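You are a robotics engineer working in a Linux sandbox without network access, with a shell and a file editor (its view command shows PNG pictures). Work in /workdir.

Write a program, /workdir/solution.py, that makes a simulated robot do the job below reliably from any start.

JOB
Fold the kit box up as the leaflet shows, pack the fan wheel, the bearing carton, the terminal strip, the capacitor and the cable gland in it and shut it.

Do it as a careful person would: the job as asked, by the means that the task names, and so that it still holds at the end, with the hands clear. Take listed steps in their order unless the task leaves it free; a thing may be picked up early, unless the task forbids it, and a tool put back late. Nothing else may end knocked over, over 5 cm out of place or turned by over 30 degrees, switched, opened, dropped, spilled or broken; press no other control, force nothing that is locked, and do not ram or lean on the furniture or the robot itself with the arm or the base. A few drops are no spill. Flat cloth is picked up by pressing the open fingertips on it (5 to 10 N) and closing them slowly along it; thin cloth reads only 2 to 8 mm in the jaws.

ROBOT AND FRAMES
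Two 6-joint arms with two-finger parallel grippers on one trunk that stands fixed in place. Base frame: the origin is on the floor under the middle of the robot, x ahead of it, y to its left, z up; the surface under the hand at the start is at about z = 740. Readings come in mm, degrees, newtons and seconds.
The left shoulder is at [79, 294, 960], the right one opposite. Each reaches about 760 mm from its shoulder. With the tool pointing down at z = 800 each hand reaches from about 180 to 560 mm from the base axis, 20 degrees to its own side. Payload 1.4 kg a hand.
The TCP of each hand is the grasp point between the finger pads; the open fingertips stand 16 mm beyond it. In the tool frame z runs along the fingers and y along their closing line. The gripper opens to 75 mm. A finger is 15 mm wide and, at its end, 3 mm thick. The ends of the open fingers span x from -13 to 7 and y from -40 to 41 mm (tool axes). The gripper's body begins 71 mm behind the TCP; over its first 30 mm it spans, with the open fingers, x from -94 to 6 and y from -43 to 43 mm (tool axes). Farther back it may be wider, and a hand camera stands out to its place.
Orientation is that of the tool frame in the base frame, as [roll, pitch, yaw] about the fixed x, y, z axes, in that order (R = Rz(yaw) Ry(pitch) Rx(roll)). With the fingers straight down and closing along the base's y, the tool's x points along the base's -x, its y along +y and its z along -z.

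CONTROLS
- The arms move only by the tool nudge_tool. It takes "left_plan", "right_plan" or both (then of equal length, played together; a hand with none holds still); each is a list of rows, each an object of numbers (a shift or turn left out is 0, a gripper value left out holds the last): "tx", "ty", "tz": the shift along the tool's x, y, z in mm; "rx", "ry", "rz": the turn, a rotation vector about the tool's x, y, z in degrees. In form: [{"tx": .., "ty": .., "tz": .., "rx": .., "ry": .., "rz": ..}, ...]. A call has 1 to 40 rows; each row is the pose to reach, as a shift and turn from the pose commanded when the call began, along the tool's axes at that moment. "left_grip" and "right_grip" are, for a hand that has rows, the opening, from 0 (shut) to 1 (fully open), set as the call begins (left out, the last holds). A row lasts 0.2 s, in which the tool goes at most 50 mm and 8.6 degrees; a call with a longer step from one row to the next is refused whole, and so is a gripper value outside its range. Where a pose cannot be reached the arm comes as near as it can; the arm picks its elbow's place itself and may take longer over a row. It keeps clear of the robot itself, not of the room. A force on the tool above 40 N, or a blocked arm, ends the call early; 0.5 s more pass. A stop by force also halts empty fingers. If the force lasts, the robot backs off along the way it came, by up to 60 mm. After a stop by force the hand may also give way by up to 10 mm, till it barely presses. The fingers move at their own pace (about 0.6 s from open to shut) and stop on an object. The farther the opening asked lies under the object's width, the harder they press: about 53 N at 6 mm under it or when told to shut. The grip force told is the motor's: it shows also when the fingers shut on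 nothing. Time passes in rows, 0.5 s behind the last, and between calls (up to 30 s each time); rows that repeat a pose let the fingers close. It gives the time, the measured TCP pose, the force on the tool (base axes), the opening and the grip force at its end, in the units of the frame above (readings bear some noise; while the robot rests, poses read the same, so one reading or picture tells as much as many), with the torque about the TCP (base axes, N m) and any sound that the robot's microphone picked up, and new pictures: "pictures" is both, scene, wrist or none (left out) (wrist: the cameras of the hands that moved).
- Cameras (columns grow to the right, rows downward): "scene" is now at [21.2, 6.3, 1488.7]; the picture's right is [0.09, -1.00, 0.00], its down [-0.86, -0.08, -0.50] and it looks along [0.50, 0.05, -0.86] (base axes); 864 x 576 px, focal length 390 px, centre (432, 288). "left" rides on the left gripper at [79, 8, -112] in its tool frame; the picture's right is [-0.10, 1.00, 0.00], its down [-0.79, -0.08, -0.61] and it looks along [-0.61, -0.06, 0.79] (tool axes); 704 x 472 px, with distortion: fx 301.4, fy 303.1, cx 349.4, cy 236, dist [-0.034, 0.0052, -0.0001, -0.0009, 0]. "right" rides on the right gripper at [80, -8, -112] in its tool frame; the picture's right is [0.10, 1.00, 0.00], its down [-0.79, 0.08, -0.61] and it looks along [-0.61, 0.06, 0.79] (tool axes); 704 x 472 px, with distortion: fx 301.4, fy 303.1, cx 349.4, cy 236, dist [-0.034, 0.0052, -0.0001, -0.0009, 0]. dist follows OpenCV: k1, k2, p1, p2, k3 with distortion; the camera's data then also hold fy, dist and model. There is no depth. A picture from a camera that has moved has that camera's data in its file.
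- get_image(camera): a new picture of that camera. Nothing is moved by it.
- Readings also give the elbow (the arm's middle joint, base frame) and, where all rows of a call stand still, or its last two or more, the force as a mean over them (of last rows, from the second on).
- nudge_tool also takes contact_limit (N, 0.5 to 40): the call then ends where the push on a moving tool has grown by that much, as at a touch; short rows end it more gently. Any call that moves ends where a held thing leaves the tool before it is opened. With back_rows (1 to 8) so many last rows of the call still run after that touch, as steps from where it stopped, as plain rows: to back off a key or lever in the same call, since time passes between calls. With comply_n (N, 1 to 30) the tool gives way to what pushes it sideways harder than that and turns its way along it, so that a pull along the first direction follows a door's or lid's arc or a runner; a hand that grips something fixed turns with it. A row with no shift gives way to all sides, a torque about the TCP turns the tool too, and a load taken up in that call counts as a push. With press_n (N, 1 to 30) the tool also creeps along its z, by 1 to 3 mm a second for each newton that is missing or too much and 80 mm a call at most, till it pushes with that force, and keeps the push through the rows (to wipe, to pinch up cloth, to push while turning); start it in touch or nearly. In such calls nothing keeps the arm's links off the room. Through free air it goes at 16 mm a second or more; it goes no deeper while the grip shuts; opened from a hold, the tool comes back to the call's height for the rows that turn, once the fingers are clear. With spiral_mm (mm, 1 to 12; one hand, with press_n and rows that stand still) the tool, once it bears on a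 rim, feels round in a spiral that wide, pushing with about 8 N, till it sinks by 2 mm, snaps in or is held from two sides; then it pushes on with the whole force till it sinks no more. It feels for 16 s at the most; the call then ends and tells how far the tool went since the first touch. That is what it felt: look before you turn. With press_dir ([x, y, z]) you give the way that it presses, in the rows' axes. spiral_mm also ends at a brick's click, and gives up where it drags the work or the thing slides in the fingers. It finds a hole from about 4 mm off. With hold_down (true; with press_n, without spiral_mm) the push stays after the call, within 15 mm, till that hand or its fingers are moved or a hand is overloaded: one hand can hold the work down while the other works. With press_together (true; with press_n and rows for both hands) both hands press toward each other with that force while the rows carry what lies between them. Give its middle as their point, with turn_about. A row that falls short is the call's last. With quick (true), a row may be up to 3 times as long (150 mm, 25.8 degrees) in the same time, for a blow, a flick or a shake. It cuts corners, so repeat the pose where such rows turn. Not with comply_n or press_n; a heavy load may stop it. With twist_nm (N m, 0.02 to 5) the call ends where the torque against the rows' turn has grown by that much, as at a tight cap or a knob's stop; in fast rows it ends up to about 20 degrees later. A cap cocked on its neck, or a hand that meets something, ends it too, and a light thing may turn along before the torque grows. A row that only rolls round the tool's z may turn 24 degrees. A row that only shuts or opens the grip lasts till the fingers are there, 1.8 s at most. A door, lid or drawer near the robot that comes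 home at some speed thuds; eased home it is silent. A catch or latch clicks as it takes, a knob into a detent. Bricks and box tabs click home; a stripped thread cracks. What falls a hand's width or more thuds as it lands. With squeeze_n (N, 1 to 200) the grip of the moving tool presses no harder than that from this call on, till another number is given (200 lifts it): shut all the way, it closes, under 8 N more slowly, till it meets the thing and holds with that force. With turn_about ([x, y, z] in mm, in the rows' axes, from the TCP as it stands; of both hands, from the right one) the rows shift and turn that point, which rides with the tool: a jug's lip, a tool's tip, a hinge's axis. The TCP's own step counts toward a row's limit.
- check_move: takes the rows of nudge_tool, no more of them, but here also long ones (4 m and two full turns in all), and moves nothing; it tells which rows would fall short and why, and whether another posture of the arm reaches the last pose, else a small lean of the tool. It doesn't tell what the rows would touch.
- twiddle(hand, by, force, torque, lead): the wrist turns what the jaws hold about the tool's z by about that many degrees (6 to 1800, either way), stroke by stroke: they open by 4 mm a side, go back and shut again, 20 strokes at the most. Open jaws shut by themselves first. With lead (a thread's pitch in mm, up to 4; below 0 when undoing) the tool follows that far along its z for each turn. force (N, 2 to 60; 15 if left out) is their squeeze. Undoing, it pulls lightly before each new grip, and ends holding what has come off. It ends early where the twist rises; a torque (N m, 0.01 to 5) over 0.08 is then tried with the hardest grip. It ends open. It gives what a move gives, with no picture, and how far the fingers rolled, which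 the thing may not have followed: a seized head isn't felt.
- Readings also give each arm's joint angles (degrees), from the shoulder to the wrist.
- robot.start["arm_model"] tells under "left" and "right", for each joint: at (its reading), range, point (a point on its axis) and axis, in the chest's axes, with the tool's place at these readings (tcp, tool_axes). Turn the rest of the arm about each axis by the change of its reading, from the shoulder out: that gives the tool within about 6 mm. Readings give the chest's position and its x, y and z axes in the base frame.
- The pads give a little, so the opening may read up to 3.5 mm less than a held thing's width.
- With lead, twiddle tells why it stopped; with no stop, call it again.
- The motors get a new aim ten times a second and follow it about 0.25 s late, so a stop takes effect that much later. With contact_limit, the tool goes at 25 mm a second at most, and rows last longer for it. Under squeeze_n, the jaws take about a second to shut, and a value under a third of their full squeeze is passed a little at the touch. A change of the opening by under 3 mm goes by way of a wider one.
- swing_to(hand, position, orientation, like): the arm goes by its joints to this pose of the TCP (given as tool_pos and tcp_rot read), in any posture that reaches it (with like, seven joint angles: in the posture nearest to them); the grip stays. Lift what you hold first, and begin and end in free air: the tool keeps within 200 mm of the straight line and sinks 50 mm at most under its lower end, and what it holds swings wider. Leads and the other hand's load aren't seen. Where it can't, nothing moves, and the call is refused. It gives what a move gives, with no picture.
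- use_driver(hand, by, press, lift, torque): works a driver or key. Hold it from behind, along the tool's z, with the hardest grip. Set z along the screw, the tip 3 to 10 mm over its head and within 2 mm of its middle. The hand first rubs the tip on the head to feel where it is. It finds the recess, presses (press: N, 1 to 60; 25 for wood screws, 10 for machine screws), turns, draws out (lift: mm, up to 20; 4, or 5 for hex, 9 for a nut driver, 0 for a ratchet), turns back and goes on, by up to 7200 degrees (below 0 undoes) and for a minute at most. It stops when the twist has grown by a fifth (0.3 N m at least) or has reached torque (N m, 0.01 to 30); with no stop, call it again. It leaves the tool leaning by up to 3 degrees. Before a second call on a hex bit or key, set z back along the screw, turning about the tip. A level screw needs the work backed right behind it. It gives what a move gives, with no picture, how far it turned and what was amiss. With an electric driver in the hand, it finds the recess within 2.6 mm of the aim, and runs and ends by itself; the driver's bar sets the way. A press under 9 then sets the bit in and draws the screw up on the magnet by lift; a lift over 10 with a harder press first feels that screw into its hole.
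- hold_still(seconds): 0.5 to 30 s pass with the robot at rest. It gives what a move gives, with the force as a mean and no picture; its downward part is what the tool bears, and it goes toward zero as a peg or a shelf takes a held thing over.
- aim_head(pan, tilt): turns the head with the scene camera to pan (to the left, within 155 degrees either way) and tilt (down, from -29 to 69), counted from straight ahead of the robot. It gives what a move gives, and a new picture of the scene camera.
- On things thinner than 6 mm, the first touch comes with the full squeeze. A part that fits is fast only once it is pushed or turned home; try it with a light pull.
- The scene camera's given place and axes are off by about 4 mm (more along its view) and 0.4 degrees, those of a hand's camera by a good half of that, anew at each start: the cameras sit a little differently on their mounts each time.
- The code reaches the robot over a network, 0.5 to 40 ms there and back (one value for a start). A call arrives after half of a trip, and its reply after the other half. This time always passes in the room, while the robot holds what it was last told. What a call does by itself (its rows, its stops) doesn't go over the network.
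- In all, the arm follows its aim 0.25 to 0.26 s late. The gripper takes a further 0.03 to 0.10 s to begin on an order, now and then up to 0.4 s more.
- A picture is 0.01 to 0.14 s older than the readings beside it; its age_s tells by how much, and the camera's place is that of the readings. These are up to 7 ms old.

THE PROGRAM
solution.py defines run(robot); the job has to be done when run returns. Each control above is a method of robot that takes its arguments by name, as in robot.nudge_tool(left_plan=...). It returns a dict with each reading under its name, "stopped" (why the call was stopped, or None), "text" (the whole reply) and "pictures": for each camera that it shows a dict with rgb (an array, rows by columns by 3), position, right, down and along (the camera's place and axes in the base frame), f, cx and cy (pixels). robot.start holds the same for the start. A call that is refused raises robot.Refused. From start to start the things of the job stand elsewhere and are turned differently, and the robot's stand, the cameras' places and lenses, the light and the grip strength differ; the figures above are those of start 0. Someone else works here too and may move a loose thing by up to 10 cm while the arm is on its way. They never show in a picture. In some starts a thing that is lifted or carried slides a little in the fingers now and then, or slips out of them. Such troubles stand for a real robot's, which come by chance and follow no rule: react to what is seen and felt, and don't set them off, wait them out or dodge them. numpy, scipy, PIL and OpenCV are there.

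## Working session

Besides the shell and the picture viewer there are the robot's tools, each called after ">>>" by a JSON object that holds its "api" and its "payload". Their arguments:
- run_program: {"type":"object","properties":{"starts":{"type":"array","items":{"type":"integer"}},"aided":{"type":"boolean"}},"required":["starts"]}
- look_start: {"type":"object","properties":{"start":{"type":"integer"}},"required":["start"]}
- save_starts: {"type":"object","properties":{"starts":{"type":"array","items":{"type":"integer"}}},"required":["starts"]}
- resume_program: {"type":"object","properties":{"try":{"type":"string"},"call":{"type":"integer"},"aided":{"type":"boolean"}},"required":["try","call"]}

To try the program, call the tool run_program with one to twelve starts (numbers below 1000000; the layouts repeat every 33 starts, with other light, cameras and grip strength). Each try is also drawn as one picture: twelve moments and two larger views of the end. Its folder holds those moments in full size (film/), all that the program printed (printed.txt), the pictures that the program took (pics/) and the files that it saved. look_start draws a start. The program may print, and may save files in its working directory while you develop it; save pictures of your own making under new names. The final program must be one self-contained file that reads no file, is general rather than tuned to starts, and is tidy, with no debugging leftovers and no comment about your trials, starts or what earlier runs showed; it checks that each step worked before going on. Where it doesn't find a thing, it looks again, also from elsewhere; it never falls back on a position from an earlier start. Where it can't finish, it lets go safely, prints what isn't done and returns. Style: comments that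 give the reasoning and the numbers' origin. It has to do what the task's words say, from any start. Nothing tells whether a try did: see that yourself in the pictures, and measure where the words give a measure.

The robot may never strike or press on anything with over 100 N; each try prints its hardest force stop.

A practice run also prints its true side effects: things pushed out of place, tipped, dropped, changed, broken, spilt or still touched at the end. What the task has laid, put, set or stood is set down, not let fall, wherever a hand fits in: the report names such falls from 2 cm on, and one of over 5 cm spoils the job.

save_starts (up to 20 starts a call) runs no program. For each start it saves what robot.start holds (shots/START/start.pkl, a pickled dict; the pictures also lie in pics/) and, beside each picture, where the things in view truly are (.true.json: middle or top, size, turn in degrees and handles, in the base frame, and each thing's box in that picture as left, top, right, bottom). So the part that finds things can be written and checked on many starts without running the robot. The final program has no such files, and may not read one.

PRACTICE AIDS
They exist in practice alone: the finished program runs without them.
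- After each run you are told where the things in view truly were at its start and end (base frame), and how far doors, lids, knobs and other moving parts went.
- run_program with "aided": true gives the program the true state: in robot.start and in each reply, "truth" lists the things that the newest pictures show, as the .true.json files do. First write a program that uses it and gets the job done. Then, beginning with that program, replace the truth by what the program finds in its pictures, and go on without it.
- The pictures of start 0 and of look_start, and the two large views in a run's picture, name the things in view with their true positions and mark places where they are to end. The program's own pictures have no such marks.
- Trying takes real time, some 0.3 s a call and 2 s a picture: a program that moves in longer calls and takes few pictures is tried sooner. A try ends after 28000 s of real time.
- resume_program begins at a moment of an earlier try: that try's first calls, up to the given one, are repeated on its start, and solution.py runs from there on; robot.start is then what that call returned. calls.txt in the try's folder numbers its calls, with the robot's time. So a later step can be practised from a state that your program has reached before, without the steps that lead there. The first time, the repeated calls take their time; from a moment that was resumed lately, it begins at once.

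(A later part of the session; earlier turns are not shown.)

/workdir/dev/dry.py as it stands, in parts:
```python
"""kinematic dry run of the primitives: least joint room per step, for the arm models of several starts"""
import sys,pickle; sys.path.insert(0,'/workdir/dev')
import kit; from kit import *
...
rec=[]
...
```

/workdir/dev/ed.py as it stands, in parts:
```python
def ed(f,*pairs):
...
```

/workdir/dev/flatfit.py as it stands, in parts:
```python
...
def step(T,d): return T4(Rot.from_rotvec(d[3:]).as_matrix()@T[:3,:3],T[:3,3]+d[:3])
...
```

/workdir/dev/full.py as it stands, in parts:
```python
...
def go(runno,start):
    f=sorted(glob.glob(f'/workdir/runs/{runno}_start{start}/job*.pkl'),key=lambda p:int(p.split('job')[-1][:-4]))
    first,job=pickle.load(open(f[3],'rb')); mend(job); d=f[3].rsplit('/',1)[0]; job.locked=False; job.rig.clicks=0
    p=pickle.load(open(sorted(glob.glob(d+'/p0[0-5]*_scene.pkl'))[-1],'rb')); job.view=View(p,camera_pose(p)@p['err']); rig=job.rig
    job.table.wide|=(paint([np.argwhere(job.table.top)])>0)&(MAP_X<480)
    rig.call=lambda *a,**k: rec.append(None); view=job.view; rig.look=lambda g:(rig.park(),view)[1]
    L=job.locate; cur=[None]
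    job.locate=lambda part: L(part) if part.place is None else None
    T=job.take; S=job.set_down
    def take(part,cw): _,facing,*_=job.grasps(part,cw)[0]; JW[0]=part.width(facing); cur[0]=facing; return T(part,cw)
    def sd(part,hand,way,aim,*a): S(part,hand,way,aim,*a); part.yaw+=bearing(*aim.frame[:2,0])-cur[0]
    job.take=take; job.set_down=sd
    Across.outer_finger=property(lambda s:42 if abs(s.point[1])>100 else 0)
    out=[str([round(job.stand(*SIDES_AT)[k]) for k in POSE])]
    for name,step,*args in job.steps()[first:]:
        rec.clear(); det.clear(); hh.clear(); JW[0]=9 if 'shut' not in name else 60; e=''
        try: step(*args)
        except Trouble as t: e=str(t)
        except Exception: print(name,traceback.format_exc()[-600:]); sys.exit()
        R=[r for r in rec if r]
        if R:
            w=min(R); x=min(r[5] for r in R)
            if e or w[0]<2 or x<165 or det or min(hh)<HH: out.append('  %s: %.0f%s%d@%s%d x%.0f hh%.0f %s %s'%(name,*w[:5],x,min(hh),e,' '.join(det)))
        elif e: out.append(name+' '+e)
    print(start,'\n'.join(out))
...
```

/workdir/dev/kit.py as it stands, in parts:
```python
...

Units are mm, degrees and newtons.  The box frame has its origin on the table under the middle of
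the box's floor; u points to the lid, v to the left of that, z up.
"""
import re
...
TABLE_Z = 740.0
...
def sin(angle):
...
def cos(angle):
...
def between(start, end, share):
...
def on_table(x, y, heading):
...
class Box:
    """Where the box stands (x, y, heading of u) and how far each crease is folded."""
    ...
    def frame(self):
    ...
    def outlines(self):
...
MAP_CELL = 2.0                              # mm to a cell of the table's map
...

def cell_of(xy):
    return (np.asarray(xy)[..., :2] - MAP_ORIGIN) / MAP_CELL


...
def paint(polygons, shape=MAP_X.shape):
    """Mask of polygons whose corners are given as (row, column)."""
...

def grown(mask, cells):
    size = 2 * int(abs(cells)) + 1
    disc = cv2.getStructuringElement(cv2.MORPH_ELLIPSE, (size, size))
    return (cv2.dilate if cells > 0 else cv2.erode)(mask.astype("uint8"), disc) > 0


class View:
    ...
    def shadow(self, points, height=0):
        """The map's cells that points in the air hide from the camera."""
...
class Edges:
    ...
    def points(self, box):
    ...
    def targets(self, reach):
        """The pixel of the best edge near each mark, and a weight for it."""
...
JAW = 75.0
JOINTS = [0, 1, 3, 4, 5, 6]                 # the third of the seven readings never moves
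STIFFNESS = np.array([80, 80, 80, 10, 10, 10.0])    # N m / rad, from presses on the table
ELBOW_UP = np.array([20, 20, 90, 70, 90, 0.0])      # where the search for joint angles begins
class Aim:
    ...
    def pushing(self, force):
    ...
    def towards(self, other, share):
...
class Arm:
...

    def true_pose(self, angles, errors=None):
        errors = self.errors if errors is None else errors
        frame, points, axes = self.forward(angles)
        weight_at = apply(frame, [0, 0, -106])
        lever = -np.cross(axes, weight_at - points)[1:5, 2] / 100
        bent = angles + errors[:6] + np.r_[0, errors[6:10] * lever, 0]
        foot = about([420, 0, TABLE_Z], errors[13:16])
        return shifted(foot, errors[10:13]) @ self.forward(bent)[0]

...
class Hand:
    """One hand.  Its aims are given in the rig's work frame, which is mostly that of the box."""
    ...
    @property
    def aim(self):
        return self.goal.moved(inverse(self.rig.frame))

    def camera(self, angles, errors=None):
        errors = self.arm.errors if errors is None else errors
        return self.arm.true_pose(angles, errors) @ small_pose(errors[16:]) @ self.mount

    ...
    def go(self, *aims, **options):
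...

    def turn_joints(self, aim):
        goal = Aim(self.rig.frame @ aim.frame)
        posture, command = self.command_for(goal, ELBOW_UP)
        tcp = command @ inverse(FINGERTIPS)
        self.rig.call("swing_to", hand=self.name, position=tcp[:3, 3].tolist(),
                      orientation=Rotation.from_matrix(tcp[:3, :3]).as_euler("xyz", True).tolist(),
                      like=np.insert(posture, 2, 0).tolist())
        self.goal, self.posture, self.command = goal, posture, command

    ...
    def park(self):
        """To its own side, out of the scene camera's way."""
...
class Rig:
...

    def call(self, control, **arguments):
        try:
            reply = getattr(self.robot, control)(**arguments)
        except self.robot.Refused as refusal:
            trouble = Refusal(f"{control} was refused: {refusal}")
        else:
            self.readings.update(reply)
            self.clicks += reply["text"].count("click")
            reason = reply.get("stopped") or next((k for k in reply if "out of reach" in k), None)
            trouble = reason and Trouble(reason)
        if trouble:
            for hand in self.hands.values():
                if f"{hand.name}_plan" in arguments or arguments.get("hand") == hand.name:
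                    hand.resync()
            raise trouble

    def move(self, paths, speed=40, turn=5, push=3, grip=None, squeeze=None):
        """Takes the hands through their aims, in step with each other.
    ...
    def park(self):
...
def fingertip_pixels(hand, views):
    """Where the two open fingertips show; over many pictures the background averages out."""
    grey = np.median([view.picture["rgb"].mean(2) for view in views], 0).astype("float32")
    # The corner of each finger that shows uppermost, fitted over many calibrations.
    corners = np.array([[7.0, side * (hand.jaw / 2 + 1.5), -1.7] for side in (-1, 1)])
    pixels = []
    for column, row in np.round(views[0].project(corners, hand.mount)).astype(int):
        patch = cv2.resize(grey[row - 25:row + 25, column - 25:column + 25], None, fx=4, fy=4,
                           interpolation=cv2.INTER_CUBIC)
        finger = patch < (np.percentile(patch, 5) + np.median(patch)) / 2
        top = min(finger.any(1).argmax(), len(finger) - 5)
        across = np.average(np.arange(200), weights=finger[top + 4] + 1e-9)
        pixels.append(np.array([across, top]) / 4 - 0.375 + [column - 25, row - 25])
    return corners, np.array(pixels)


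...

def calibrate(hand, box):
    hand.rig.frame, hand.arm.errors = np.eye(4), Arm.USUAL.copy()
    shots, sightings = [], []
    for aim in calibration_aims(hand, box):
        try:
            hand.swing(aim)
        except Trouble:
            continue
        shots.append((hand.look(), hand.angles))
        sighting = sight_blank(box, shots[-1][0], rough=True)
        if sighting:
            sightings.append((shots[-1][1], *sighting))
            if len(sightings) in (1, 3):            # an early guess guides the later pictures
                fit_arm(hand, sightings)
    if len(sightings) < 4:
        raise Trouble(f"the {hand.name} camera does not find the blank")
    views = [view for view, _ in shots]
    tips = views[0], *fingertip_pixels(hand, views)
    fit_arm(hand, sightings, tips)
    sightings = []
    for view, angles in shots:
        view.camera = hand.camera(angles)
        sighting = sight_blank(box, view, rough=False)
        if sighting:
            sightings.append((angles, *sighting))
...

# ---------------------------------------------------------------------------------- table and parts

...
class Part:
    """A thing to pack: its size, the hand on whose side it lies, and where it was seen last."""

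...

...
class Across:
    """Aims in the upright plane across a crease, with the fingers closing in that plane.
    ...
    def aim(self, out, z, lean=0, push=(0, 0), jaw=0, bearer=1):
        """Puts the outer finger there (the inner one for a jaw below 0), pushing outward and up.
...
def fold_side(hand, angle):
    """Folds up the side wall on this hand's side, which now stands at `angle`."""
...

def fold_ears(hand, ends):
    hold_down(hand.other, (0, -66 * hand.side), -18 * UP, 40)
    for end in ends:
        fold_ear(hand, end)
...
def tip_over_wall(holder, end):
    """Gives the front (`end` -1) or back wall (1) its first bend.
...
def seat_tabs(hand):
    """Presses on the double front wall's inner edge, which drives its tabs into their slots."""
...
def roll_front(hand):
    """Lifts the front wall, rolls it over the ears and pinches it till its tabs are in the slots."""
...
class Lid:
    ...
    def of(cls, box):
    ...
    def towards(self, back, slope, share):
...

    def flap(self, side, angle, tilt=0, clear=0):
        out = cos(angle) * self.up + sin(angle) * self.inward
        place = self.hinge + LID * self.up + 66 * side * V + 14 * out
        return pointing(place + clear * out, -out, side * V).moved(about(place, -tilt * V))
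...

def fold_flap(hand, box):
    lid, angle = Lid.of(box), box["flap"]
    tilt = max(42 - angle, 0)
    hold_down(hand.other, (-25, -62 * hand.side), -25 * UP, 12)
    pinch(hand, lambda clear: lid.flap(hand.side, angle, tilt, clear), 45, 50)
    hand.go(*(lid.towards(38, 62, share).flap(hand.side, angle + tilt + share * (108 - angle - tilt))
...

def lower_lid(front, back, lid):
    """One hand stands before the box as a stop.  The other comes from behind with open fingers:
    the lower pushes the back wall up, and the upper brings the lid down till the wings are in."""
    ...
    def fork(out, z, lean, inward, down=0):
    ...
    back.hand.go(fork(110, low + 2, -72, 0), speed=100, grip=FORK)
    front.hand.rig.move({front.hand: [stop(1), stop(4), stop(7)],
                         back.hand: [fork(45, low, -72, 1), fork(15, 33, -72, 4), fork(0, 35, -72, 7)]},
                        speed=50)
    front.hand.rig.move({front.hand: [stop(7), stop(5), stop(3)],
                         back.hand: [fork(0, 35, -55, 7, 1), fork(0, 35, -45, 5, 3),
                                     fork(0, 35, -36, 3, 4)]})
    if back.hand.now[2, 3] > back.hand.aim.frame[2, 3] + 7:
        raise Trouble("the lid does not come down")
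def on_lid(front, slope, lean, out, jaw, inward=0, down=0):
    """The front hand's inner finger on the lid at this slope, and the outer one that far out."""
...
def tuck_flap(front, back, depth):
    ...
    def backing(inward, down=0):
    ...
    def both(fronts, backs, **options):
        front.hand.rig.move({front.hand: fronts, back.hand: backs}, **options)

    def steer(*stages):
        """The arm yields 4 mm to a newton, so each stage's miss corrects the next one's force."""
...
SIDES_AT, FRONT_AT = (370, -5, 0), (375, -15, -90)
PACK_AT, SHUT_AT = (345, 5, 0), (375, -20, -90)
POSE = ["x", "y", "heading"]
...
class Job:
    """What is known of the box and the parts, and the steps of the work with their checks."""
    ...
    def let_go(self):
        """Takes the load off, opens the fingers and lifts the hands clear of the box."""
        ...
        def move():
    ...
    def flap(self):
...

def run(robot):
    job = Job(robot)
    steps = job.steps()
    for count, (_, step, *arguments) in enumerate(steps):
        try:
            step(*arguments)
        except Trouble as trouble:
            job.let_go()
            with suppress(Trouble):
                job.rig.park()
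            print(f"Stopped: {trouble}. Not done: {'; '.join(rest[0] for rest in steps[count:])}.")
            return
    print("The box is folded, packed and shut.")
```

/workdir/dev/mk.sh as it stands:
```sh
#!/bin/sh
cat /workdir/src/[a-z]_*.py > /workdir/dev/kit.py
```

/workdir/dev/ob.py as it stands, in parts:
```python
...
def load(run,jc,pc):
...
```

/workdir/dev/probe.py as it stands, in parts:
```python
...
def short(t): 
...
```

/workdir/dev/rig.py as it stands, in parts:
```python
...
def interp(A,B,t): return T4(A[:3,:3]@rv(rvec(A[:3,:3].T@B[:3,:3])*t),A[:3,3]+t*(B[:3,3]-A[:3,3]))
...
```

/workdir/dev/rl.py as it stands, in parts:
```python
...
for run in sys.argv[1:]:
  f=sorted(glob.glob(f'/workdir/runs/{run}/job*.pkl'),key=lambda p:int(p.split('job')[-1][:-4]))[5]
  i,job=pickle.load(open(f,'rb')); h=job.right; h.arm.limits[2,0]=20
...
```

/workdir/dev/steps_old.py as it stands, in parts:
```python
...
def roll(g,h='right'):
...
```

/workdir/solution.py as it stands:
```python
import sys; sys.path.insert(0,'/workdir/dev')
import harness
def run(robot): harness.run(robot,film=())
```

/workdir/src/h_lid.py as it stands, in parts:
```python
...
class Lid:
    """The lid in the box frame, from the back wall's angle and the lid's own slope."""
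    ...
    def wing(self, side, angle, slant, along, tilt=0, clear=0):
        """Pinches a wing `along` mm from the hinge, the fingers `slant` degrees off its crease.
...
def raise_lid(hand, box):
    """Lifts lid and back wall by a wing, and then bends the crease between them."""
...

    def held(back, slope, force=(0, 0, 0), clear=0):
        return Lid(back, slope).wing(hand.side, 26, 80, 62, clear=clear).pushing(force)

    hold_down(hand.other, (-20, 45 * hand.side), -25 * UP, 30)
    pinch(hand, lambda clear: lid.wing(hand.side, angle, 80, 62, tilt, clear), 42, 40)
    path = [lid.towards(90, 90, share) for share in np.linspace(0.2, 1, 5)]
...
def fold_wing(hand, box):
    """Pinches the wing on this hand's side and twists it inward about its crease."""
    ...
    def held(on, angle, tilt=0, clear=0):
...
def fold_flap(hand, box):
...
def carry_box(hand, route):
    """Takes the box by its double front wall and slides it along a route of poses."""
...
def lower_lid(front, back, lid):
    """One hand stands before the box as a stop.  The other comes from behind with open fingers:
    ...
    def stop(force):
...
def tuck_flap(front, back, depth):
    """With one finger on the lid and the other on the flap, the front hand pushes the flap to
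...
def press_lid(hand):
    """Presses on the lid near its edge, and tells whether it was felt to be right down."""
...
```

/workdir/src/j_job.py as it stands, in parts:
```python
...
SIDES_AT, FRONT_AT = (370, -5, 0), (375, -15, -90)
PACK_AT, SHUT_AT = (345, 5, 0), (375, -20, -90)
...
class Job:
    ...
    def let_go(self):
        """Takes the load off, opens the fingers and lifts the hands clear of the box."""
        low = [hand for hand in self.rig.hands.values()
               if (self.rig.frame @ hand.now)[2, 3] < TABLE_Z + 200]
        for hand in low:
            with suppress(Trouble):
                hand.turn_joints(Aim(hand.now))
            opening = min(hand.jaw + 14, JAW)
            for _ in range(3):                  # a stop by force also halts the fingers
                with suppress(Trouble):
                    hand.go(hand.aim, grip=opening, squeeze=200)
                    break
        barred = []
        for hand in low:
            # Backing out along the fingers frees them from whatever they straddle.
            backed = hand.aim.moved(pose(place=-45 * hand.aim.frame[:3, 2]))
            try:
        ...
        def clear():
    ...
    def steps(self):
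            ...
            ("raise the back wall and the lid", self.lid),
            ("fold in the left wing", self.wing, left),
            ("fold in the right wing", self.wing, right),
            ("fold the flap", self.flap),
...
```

```bash
cd /workdir; python - <<'EOF'
import sys; sys.path.insert(0,'dev')
from ed import ed
ed('h_lid.py',
"""    def held(back, slope, force=(0, 0, 0), clear=0):
        return Lid(back, slope).wing(hand.side, 26, 80, 62, clear=clear).pushing(force)
""","""    def held(back, slope, force=(0, 0, 0), clear=0):
        # The card swivels a little between the fingers, which keeps the wrist off its stop.
        slant = np.interp(slope, [30, 90], [85, 70])
        return Lid(back, slope).wing(hand.side, 26, slant, 62, clear=clear).pushing(force)
""",
"lid.wing(hand.side, angle, 80, 62, tilt, clear), 42, 40)","lid.wing(hand.side, angle, 85, 62, tilt, clear), 42, 40)")
ed('j_job.py',
"""        \"\"\"Takes the load off, opens the fingers and lifts the hands clear of the box.\"\"\"
        low = [hand for hand in self.rig.hands.values()
               if (self.rig.frame @ hand.now)[2, 3] < TABLE_Z + 200]
        for hand in low:
            with suppress(Trouble):
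""","""        \"\"\"Takes the load off, opens the fingers and lifts the hands clear of the box.\"\"\"
        def height(hand):
            return (self.rig.frame @ hand.now)[2, 3] - TABLE_Z

        barred = []
        # The lower hand comes last, since it may be holding the box down.
        for hand in sorted(self.rig.hands.values(), key=height, reverse=True):
            if height(hand) > 200:
                continue
            with suppress(Trouble):
""",
"""                    break
        barred = []
        for hand in low:
            # Backing""","""                    break
            # Backing""",
"opening = min(hand.jaw + 14, JAW)","opening = min(max(hand.jaw + 14, 28), JAW)",
"""            ("fold in the left wing", self.wing, left),
""","""            ("move the box out to the hands' best reach", self.place_box, *PACK_AT),
            ("fold in the left wing", self.wing, left),
""")
EOF
sh dev/mk.sh
cat > dev/margins.py <<'EOF'
"""least joint room of each primitive over arm models and stand offsets"""
import sys,glob; sys.path.insert(0,'/workdir/dev')
from dry import *
from multiprocessing import Pool
Hand.feasible=lambda s,a:a
Across.finger=lambda s,w:(42 if abs(s.point[1])>100 else (0 if w>0 else -60),50)
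def one(runno):
    f=sorted(glob.glob(f'/workdir/runs/{runno}/job*.pkl'),key=lambda p:int(p.split('job')[-1][:-4]))[5]
    i,job=pickle.load(open(f,'rb')); rig=job.rig; rig.call=lambda *a,**k: rec.append(None); l,r=rig.left,rig.right
    for h in (l,r): h.arm.limits[2,0]=20
    B=lambda at,**k: Box({q.replace('_',' '):v for q,v in k.items()}).at(*at)
    route=lambda a,b:[B(np.array(a)+t*(np.array(b)-a)) for t in np.linspace(0,1,13)]
    def shut(at):
        front, back = Across(l, (-68, 0), -U), Across(r, (68, 0), U)
        lower_lid(front, back, Lid(35,62)); tuck_flap(front, back, 21); press_lid(l); seat_tabs(l)
    P={'sideL':(SIDES_AT,lambda at:fold_side(l,0),3),'sideR':(SIDES_AT,lambda at:fold_side(r,0),3),
       'earL':(SIDES_AT,lambda at:fold_ears(l,[-1,1]),3),'earR':(SIDES_AT,lambda at:fold_ears(r,[-1,1]),3),
       'tipF':(FRONT_AT,lambda at:tip_over_wall(l,-1),3),'roll':(FRONT_AT,lambda at:roll_front(l),3),'tipB':(FRONT_AT,lambda at:tip_over_wall(r,1),3),
       'carry1':(FRONT_AT,lambda at:carry_box(r,route(at,PACK_AT)),9),
       'raise':(PACK_AT,lambda at:raise_lid(r,B(at,back_wall=13)),3),'wingL':(PACK_AT,lambda at:fold_wing(l,B(at,back_wall=40,lid=35)),3),
       'wingR':(PACK_AT,lambda at:fold_wing(r,B(at,back_wall=33,lid=38)),3),'flap':(PACK_AT,lambda at:fold_flap(r,B(at,back_wall=28,lid=40)),3),
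       'carry2':(PACK_AT,lambda at:carry_box(r,route(at,SHUT_AT)),9),'shut':(SHUT_AT,shut,60)}
    out={}
    for name,(at,f,jaw) in P.items():
        if sel and name not in sel: continue
        for d in OFF:
            a=np.array(at)+d; rec.clear(); rig.frame=on_table(*a); rig.obstacles=np.array([[400,0,700]]); JW[0]=jaw; e=0
            for h in rig.hands.values(): h.park()
            try: f(a)
            except Trouble as t: e=1
            R=[x for x in rec if x]; w=min(R); out[name,d]=(-99 if e else w[0],)+w[1:5]
    return out
OFF=[(0,0,0),(17,0,0),(-17,0,0),(-60,0,0),(0,17,7),(0,-17,-7),(0,17,-7),(0,-17,7)]
sel=sys.argv[2].split(',') if len(sys.argv)>2 else None
runs=[p.split('/')[-1] for p in glob.glob('/workdir/runs/'+sys.argv[1])]
with Pool(4) as p: res=p.map(one,runs)
print(OFF)
for name in dict.fromkeys(k[0] for k in res[0]):
    print('%-7s'%name,' '.join('%4.0f/%-3.0f%s%d'%(min(o[name,d][0] for o in res),np.median([o[name,d][0] for o in res]),*min(o[name,d] for o in res)[1:3]) for d in OFF), min(o[name,OFF[0]] for o in res)[3:])
EOF
nproc; time python dev/margins.py '102_*' 2>&1 | tail -20
```

```text
2
Still running in the background as job /tmp/bash_jobs.1000/aee03a419697 (pid 12964).
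```

```bash
kill -- -$(cat /tmp/bash_jobs.1000/aee03a419697/pid); cd /workdir; sed -i 's/Pool(4)/Pool(2)/; s/^runs=.*/runs=["102_start"+s for s in sys.argv[1].split(",")]/' dev/margins.py; export OMP_NUM_THREADS=1 OPENBLAS_NUM_THREADS=1; time timeout 500 python dev/margins.py 22,23,1,4 raise,wingL,wingR,flap,carry2 2>&1 | tail -20
```

```text
[(0, 0, 0), (17, 0, 0), (-17, 0, 0), (-60, 0, 0), (0, 17, 7), (0, -17, -7), (0, 17, -7), (0, -17, 7)]
raise     20/22 r2    0/24 r2   16/21 r2    7/11 r2   -7/8  r2   12/17 r2   13/17 r2  -12/-5 r2 ('raise_lid', 1500)
wingL     11/13 l5   13/15 l5    9/10 l5    3/4  l5    4/6  l5   16/19 l3   14/18 l3    0/1  l5 ('fold_wing', 1522)
wingR      7/11 r5    9/13 r5    5/8  r5   -2/2  r5    1/15 r3    0/4  r5   -4/-1 r5    0/16 r3 ('fold_wing', 1522)
flap      19/23 r3   15/24 r3   21/22 r3   21/23 r3   14/22 r3   22/24 r3   16/25 r3   17/18 r3 ('fold_flap', 1532)
carry2    32/40 r3   32/40 r3   32/40 r3   32/40 r3   32/40 r3   32/40 r3   32/40 r3   32/40 r3 ('carry_box', 1551)
real	0m51.782s
user	1m38.121s
sys	0m0.349s
```

```bash
cd /workdir; sed -i 's/\[30, 90\], \[85, 70\]/[20, 90], [88, 70]/; s/lid.wing(hand.side, angle, 85, 62/lid.wing(hand.side, angle, 88, 62/' src/h_lid.py; sh dev/mk.sh; export OMP_NUM_THREADS=1 OPENBLAS_NUM_THREADS=1; time timeout 550 python dev/margins.py 22,23,1,4 raise,sideL,sideR,tipF,roll,tipB,carry1,shut 2>&1 | tail -20
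```

```text
[(0, 0, 0), (17, 0, 0), (-17, 0, 0), (-60, 0, 0), (0, 17, 7), (0, -17, -7), (0, 17, -7), (0, -17, 7)]
sideL     23/27 l3   21/24 l3   26/29 l3   31/34 l3   25/29 l3   21/25 l3   27/30 l3   20/24 l3 ('start_side', 1264)
sideR     25/34 r3   22/31 r3   27/36 r3   32/39 r3   23/32 r3   27/35 r3   22/31 r3   28/37 r3 ('start_side', 1264)
tipF      23/28 r3   22/29 r3   24/26 r3   17/20 r2   24/30 r3   22/25 r3   17/24 r3   28/30 r2 ('tip_over_wall', 1375)
roll      21/24 l3   18/21 l3   23/27 l3   28/31 l3   24/27 l3   17/20 l3   21/24 l3   21/24 l3 ('seat_tabs', 1390)
tipB      17/21 l3   16/19 l3   19/22 l3   22/24 l3   17/20 l3   18/21 l3   24/27 l3    9/13 l3 ('tip_over_wall', 1375)
carry1    28/36 r3   25/34 r3   30/38 r3   34/41 r3   28/36 r3   28/36 r3   22/31 r3   33/41 r3 ('carry_box', 1544)
raise     20/24 r2   23/25 r4   16/21 r2    7/11 r2   -2/24 r2   12/17 r2   13/17 r2  -99/19 r2 ('raise_lid', 1500)
shut      11/14 l3    7/11 l3   14/17 l3   14/17 r4    6/15 r3    6/10 l3   11/15 l3   -2/7  r3 ('tuck_flap', 1608)
real	1m44.952s
user	3m18.093s
sys	0m0.290s
```

```bash
cd /workdir; sed -i 's/PACK_AT, SHUT_AT = (345, 5, 0)/PACK_AT, SHUT_AT = (340, 5, 0)/' src/j_job.py; sh dev/mk.sh; cat > dev/lint.py <<'EOF'
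import ast,re,glob,collections
src=open('/workdir/dev/kit.py').read(); tree=ast.parse(src)
words=collections.Counter(re.findall(r'[A-Za-z_]\w*',' '.join(l.split('#')[0] for l in src.split('\n'))))
for n in ast.walk(tree):
    if isinstance(n,(ast.FunctionDef,ast.ClassDef)) and words[n.name]<2 and not n.name.startswith('__'): print('unused def',n.name)
    if isinstance(n,ast.FunctionDef):
        loads={x.id for x in ast.walk(n) if isinstance(x,ast.Name) and isinstance(x.ctx,ast.Load)}
        for a in [x.arg for x in n.args.args]+[x.id for x in ast.walk(n) if isinstance(x,ast.Name) and isinstance(x.ctx,ast.Store)]:
            if a not in loads and a not in('_','self'): print('unused local',n.name,a)
for n in tree.body:
    if isinstance(n,ast.Assign):
        for x in ast.walk(n.targets[0]):
            if isinstance(x,ast.Name) and words[x.id]<2: print('unused const',x.id)
    if isinstance(n,(ast.Import,ast.ImportFrom)):
        for a in n.names:
            if words[a.asname or a.name]<2: print('unused import',a.name)
st={x.attr for x in ast.walk(tree) if isinstance(x,ast.Attribute) and isinstance(x.ctx,ast.Store)}-{x.attr for x in ast.walk(tree) if isinstance(x,ast.Attribute) and isinstance(x.ctx,ast.Load)}
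print('attrs never read',st)
for f in sorted(glob.glob('/workdir/src/*.py')):
    for i,l in enumerate(open(f),1):
        if len(l.rstrip('\n'))>100: print(f[13:],i,len(l)-1,l.rstrip())
EOF
python dev/lint.py
```

```text
attrs never read set()
c_view.py 88 101         return cell_of(eye + (points - eye) * (eye[2] - TABLE_Z - height) / (eye[2] - points[:, 2:]))
c_view.py 169 101         fine = np.clip(0.25 * (before - after) / np.minimum(before - 2 * peak + after, -1e-6), -1, 1)
c_view.py 231 101         mask = paint([(view.shadow(outline) - middle) / 2 + margin for outline in turned.outlines()],
d_arm.py 343 104         """Adds one row for each hand, or more where one would pass the robot's 50 mm or 8.6 degrees."""
d_arm.py 348 103             commands[hand] += [between(commands[hand][-1], end, (i + 1) / count) for i in range(count)]
e_calib.py 28 101         seen = seen[(abs(seen) < [1.1, 0.72]).all(1) & ((seen[:, 1] < 0) | (abs(seen[:, 0]) > 0.75))]
f_parts.py 24 101     return np.array([np.roll(image, np.round(mm / MAP_CELL * np.array([cos(a), sin(a)])).astype(int),
f_parts.py 93 103         """Which cells of a map have this part's colour.  The bounds lie midway to the next thing's."""
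f_parts.py 113 101             """Nobody moves a part by more than 100 mm, so a find far off must be a very good one."""
f_parts.py 160 101                 yield 0.18 + value, place, 0.0      # bores are over 0.45 deep, other spots under 0.3
g_folds.py 180 101         # Leaning along a front ear keeps the hand off the robot's body, and then off the other hand.
g_folds.py 251 101     """Lifts the front wall, rolls it over the ears and pinches it till its tabs are in the slots."""
h_lid.py 17 101         return Lid(self.back + share * (back - self.back), self.slope + share * (slope - self.slope))
h_lid.py 102 101     hand.go(*(lid.towards(38, 62, share).flap(hand.side, angle + tilt + share * (108 - angle - tilt))
h_lid.py 141 104                          back.hand: [fork(45, low, -72, 1), fork(15, 33, -72, 4), fork(0, 35, -72, 7)]},
h_lid.py 178 101           on_lid(front, 24, 4, 17, 56, 0, 1.5)], [backing(0, 3), backing(0, 1), backing(0)], grip=56)
```

```bash
cd /workdir; python - <<'EOF'
import sys; sys.path.insert(0,'dev')
from ed import ed
ed('a_geom.py',
'''Units are mm, degrees and newtons.  The box frame has its origin on the table under the middle of
the box's floor; u points to the lid, v to the left of that, z up.
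''','''The box is modelled as stiff panels joined by creases.  That model is fitted to a picture after
every action, which checks the action and tells where the next one must take place.  The arms are
soft and have no force sensor, so a push is made by commanding the joints ahead of the hand by as
much as their stiffness demands.  `Job.steps` lists the work in its order.

Units are mm, degrees and newtons.  The box frame has its origin on the table under the middle of
the box's floor; u points to the lid, v to the left of that, z up.
''')
ed('c_view.py',
'''        return cell_of(eye + (points - eye) * (eye[2] - TABLE_Z - height) / (eye[2] - points[:, 2:]))
''','''        stretch = (eye[2] - TABLE_Z - height) / (eye[2] - points[:, 2:])
        return cell_of(eye + (points - eye) * stretch)
''',
'''        fine = np.clip(0.25 * (before - after) / np.minimum(before - 2 * peak + after, -1e-6), -1, 1)
''','''        bend = np.minimum(before - 2 * peak + after, -1e-6)     # of a parabola through the three
        fine = np.clip(0.25 * (before - after) / bend, -1, 1)
''',
'''        mask = paint([(view.shadow(outline) - middle) / 2 + margin for outline in turned.outlines()],
                     (2 * margin + 1,) * 2)
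''','''        shadows = [(view.shadow(outline) - middle) / 2 + margin for outline in turned.outlines()]
        mask = paint(shadows, (2 * margin + 1,) * 2)
''',
'''def cell_of(xy):
''','''def cell_of(xy):
    """Row and column in the table's map."""
''',
'''def grown(mask, cells):
''','''def grown(mask, cells):
    """The mask widened by so many cells, or narrowed for a number below 0."""
''')
ed('d_arm.py',
'''        """Adds one row for each hand, or more where one would pass the robot's 50 mm or 8.6 degrees."""
''','''        """Adds a row for each hand, or more where one would pass the 50 mm or 8.6 degrees."""
''',
'''            commands[hand] += [between(commands[hand][-1], end, (i + 1) / count) for i in range(count)]
''','''            last = commands[hand][-1]
            commands[hand] += [between(last, end, (i + 1) / count) for i in range(count)]
''',
'''# N m / rad, from presses on the table''','''# N m / rad: a joint's torque over its lag''',
'''    def true_pose(self, angles, errors=None):
''','''    def true_pose(self, angles, errors=None):
        """Where the fingertips truly are at these joint readings."""
''',
'''    def turn_joints(self, aim):
''','''    def turn_joints(self, aim):
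        """Goes to an aim by the joints, which also takes any load off."""
''',
'''    def call(self, control, **arguments):
''','''    def call(self, control, **arguments):
        """Calls the robot, and raises Trouble where it refuses, stops or falls short."""
''',
'''    def camera(self, angles, errors=None):
''','''    def camera(self, angles, errors=None):
        """Where the hand's camera truly is at these joint readings, in the base frame."""
''',
'''    def aim(self):
        return''','''    def aim(self):
        """What was last asked of the hand, in the work frame."""
        return''')
ed('e_calib.py',
'''        seen = seen[(abs(seen) < [1.1, 0.72]).all(1) & ((seen[:, 1] < 0) | (abs(seen[:, 0]) > 0.75))]
''','''        hidden = (seen[:, 1] > 0) & (abs(seen[:, 0]) < 0.75)
        seen = seen[(abs(seen) < [1.1, 0.72]).all(1) & ~hidden]
''',
'''    # The corner of each finger that shows uppermost, fitted over many calibrations.
''','''    # The corner of each finger that shows uppermost, in the fingertips' frame.
''',
'''def calibrate(hand, box):
''','''def calibrate(hand, box):
    """Takes the pictures and fits the arm's errors to them: roughly, and then finely."""
''')
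ed('f_parts.py',
'''    return np.array([np.roll(image, np.round(mm / MAP_CELL * np.array([cos(a), sin(a)])).astype(int),
                             (0, 1)) for a in range(0, 360, 45)])
''','''    angles = np.arange(0, 360, 45)
    shifts = np.round(mm / MAP_CELL * np.c_[cos(angles), sin(angles)]).astype(int)
    return np.array([np.roll(image, shift, (0, 1)) for shift in shifts])
''',
'''        """Which cells of a map have this part's colour.  The bounds lie midway to the next thing's."""
''','''        """The cells of a map with this part's colour; the bounds lie midway to the next thing's."""
''',
'''            """Nobody moves a part by more than 100 mm, so a find far off must be a very good one."""
''','''            """Nobody moves a part by over 100 mm, so a find far off must be a very good one."""
''',
'''                yield 0.18 + value, place, 0.0      # bores are over 0.45 deep, other spots under 0.3
''','''                yield 0.18 + value, place, 0.0      # a bore is over 0.45 deep, a spot under 0.3
''',
'''its size, the hand on whose side it lies, and where it was seen last."""''','''its size, its berth in the box, and where it was seen last."""''',
'''# ---------------------------------------------------------------------------------- table and parts''','''# ---------------------------------------------------------------------------------- the parts''')
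ed('g_folds.py',
'''        # Leaning along a front ear keeps the hand off the robot's body, and then off the other hand.
''','''        # Leaning along a front ear keeps the hand off the robot's body, and later the other hand.
''',
'''"""Lifts the front wall, rolls it over the ears and pinches it till its tabs are in the slots."""''',
'''"""Lifts the front wall, rolls it over the ears and presses its tabs into their slots."""''',
'''def fold_ears(hand, ends):
''','''def fold_ears(hand, ends):
    """Folds ears on this hand's side, while the other hand holds the floor down."""
''')
ed('h_lid.py',
'''        return Lid(self.back + share * (back - self.back), self.slope + share * (slope - self.slope))
''','''        return Lid(self.back + share * (back - self.back),
                   self.slope + share * (slope - self.slope))
''',
'''    def flap(self, side, angle, tilt=0, clear=0):
''','''    def flap(self, side, angle, tilt=0, clear=0):
        """Pinches the flap from its edge, 66 mm to one side; `tilt` and `clear` as for a wing."""
''',
'''def fold_flap(hand, box):
    lid, angle = Lid.of(box), box["flap"]
    tilt = max(42 - angle, 0)
''','''def fold_flap(hand, box):
    """Pinches the flap and twists it inward about its crease."""
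    lid, angle = Lid.of(box), box["flap"]
    tilt = max(42 - angle, 0)
''',
'''    hand.go(*(lid.towards(38, 62, share).flap(hand.side, angle + tilt + share * (108 - angle - tilt))
              for share in np.linspace(0, 1, 7)[1:]), speed=80, turn=7)
''','''    hand.go(*(lid.towards(38, 62, share).flap(hand.side, (1 - share) * (angle + tilt) + share * 108)
              for share in np.linspace(0, 1, 7)[1:]), speed=80, turn=7)
''',
'''    front.hand.rig.move({front.hand: [stop(1), stop(4), stop(7)],
                         back.hand: [fork(45, low, -72, 1), fork(15, 33, -72, 4), fork(0, 35, -72, 7)]},
                        speed=50)
    front.hand.rig.move({front.hand: [stop(7), stop(5), stop(3)],
                         back.hand: [fork(0, 35, -55, 7, 1), fork(0, 35, -45, 5, 3),
                                     fork(0, 35, -36, 3, 4)]})
''','''    together(front, [stop(1), stop(4), stop(7)],
             back, [fork(45, low, -72, 1), fork(15, 33, -72, 4), fork(0, 35, -72, 7)], speed=50)
    together(front, [stop(7), stop(5), stop(3)],
             back, [fork(0, 35, -55, 7, 1), fork(0, 35, -45, 5, 3), fork(0, 35, -36, 3, 4)])
''',
'''def lower_lid(front, back, lid):
''','''def together(front, fronts, back, backs, **options):
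    """Moves the hands before and behind the box in step; a `grip` is meant for the front one."""
    front.hand.rig.move({front.hand: fronts, back.hand: backs}, **options)


def lower_lid(front, back, lid):
''',
'''        front.hand.rig.move({front.hand: fronts, back.hand: backs}, **options)

    def steer''','''        together(front, fronts, back, backs, **options)

    def steer''',
'''          on_lid(front, 24, 4, 17, 56, 0, 1.5)], [backing(0, 3), backing(0, 1), backing(0)], grip=56)
''','''          on_lid(front, 24, 4, 17, 56, 0, 1.5)],
         [backing(0, 3), backing(0, 1), backing(0)], grip=56)
''')
s=open('src/g_folds.py').read().rstrip('\n')+'\n\n\n'; open('src/g_folds.py','w').write(s)
open('src/k_run.py','w').write('''def run(robot):
    job = Job(robot)
    steps = job.steps()
    for count, (_, step, *arguments) in enumerate(steps):
        try:
            step(*arguments)
        except Exception as trouble:            # whatever it is, the hands must come clear
            job.let_go()
            with suppress(Trouble):
                job.rig.park()
            left_over = "; ".join(name for name, *_ in steps[count:])
            print(f"Stopped: {trouble}.  Not done: {left_over}.")
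            return
    print("The box is folded, packed and shut.")
''')
import glob
for f in sorted(glob.glob('src/*.py'))[:-1]:
    s=open(f).read().rstrip('\n')+'\n\n\n'; open(f,'w').write(s)
EOF
sh dev/mk.sh; python dev/lint.py; python -c "
import sys; sys.path.insert(0,'dev'); import kit"; python - <<'EOF'
import re
s=open('/workdir/dev/kit.py').read(); print(len(re.findall(r'\n\n\n\n',s)), len(s.split('\n')))
EOF
export OMP_NUM_THREADS=1; HH=0 timeout 300 python dev/full.py 102 22 2>&1 | head -20
```

```text
attrs never read set()
0 2204
Traceback (most recent call last):
  File "/workdir/dev/full.py", line 7, in <module>
    PH=kit.press_home; kit.press_home=lambda *a:(PH(*a),True)[1]
       ^^^^^^^^^^^^^^
AttributeError: module 'kit' has no attribute 'press_home'
```

```bash
cd /workdir; sed -i 's/^PH=kit.press_home.*/PH=kit.press_lid; kit.press_lid=lambda *a:(PH(*a),True)[1]; kit.print_shows=lambda *a:True/' dev/full.py; sed -i 's/    rig.call=lambda \*a,\*\*k: rec.append(None); view/    rig.left.arm.limits[2,0]=rig.right.arm.limits[2,0]=20; rig.call=lambda *a,**k: rec.append(None); view/' dev/full.py; export OMP_NUM_THREADS=1; time HH=0 timeout 400 python dev/full.py 102 22 23 2>&1 | head -30; cp dev/kit.py solution.py
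```

```text
22 [295, -55, 0]
  fold up the left side: 20l3@start_side1285 x195 hh-4  
  fold up the right side: 40r3@let_go1787 x195 hh-8  
  raise the back wall and the lid: 11r2@raise_lid1524 x222 hh38  park[l [0, 50] 8>21/17]
  fold in the left wing: 15l5@fold_wing1546 x259 hh-3  
  fold in the right wing: 11r5@fold_wing1546 x259 hh-20  
  fold the flap: 22r3@fold_flap1558 x272 hh-11  
  pack the cable gland: 16r3@set_down1951 x226 hh330  park[r [50, 0] 9>33/17]
  turn the lid to the right hand: 24l3@seat_tabs1412 x208 hh335  park[r [100, 0] -6>21/17]
  shut the lid: 14l3@together1584 x275 hh72  park[r [0, 100] -7>-4/-5]
23 [370, -5, 0]
  fold in the left wing: 11l5@fold_wing1546 x259 hh-16  
  fold in the right wing: 9r5@fold_wing1546 x259 hh-4  
  fold the flap: 30r3@fold_flap1558 x272 hh-7  
  pack the cable gland: 4r3@set_down1951 x300 hh341  park[r [50, 0] 10>33/17]
  turn the lid to the right hand: 26l3@seat_tabs1412 x208 hh346  park[r [100, 0] -5>21/17]
  shut the lid: 17l3@together1584 x275 hh79  park[r [0, 100] -7>-4/-5]
real	1m52.121s
user	1m48.454s
sys	0m0.457s
```

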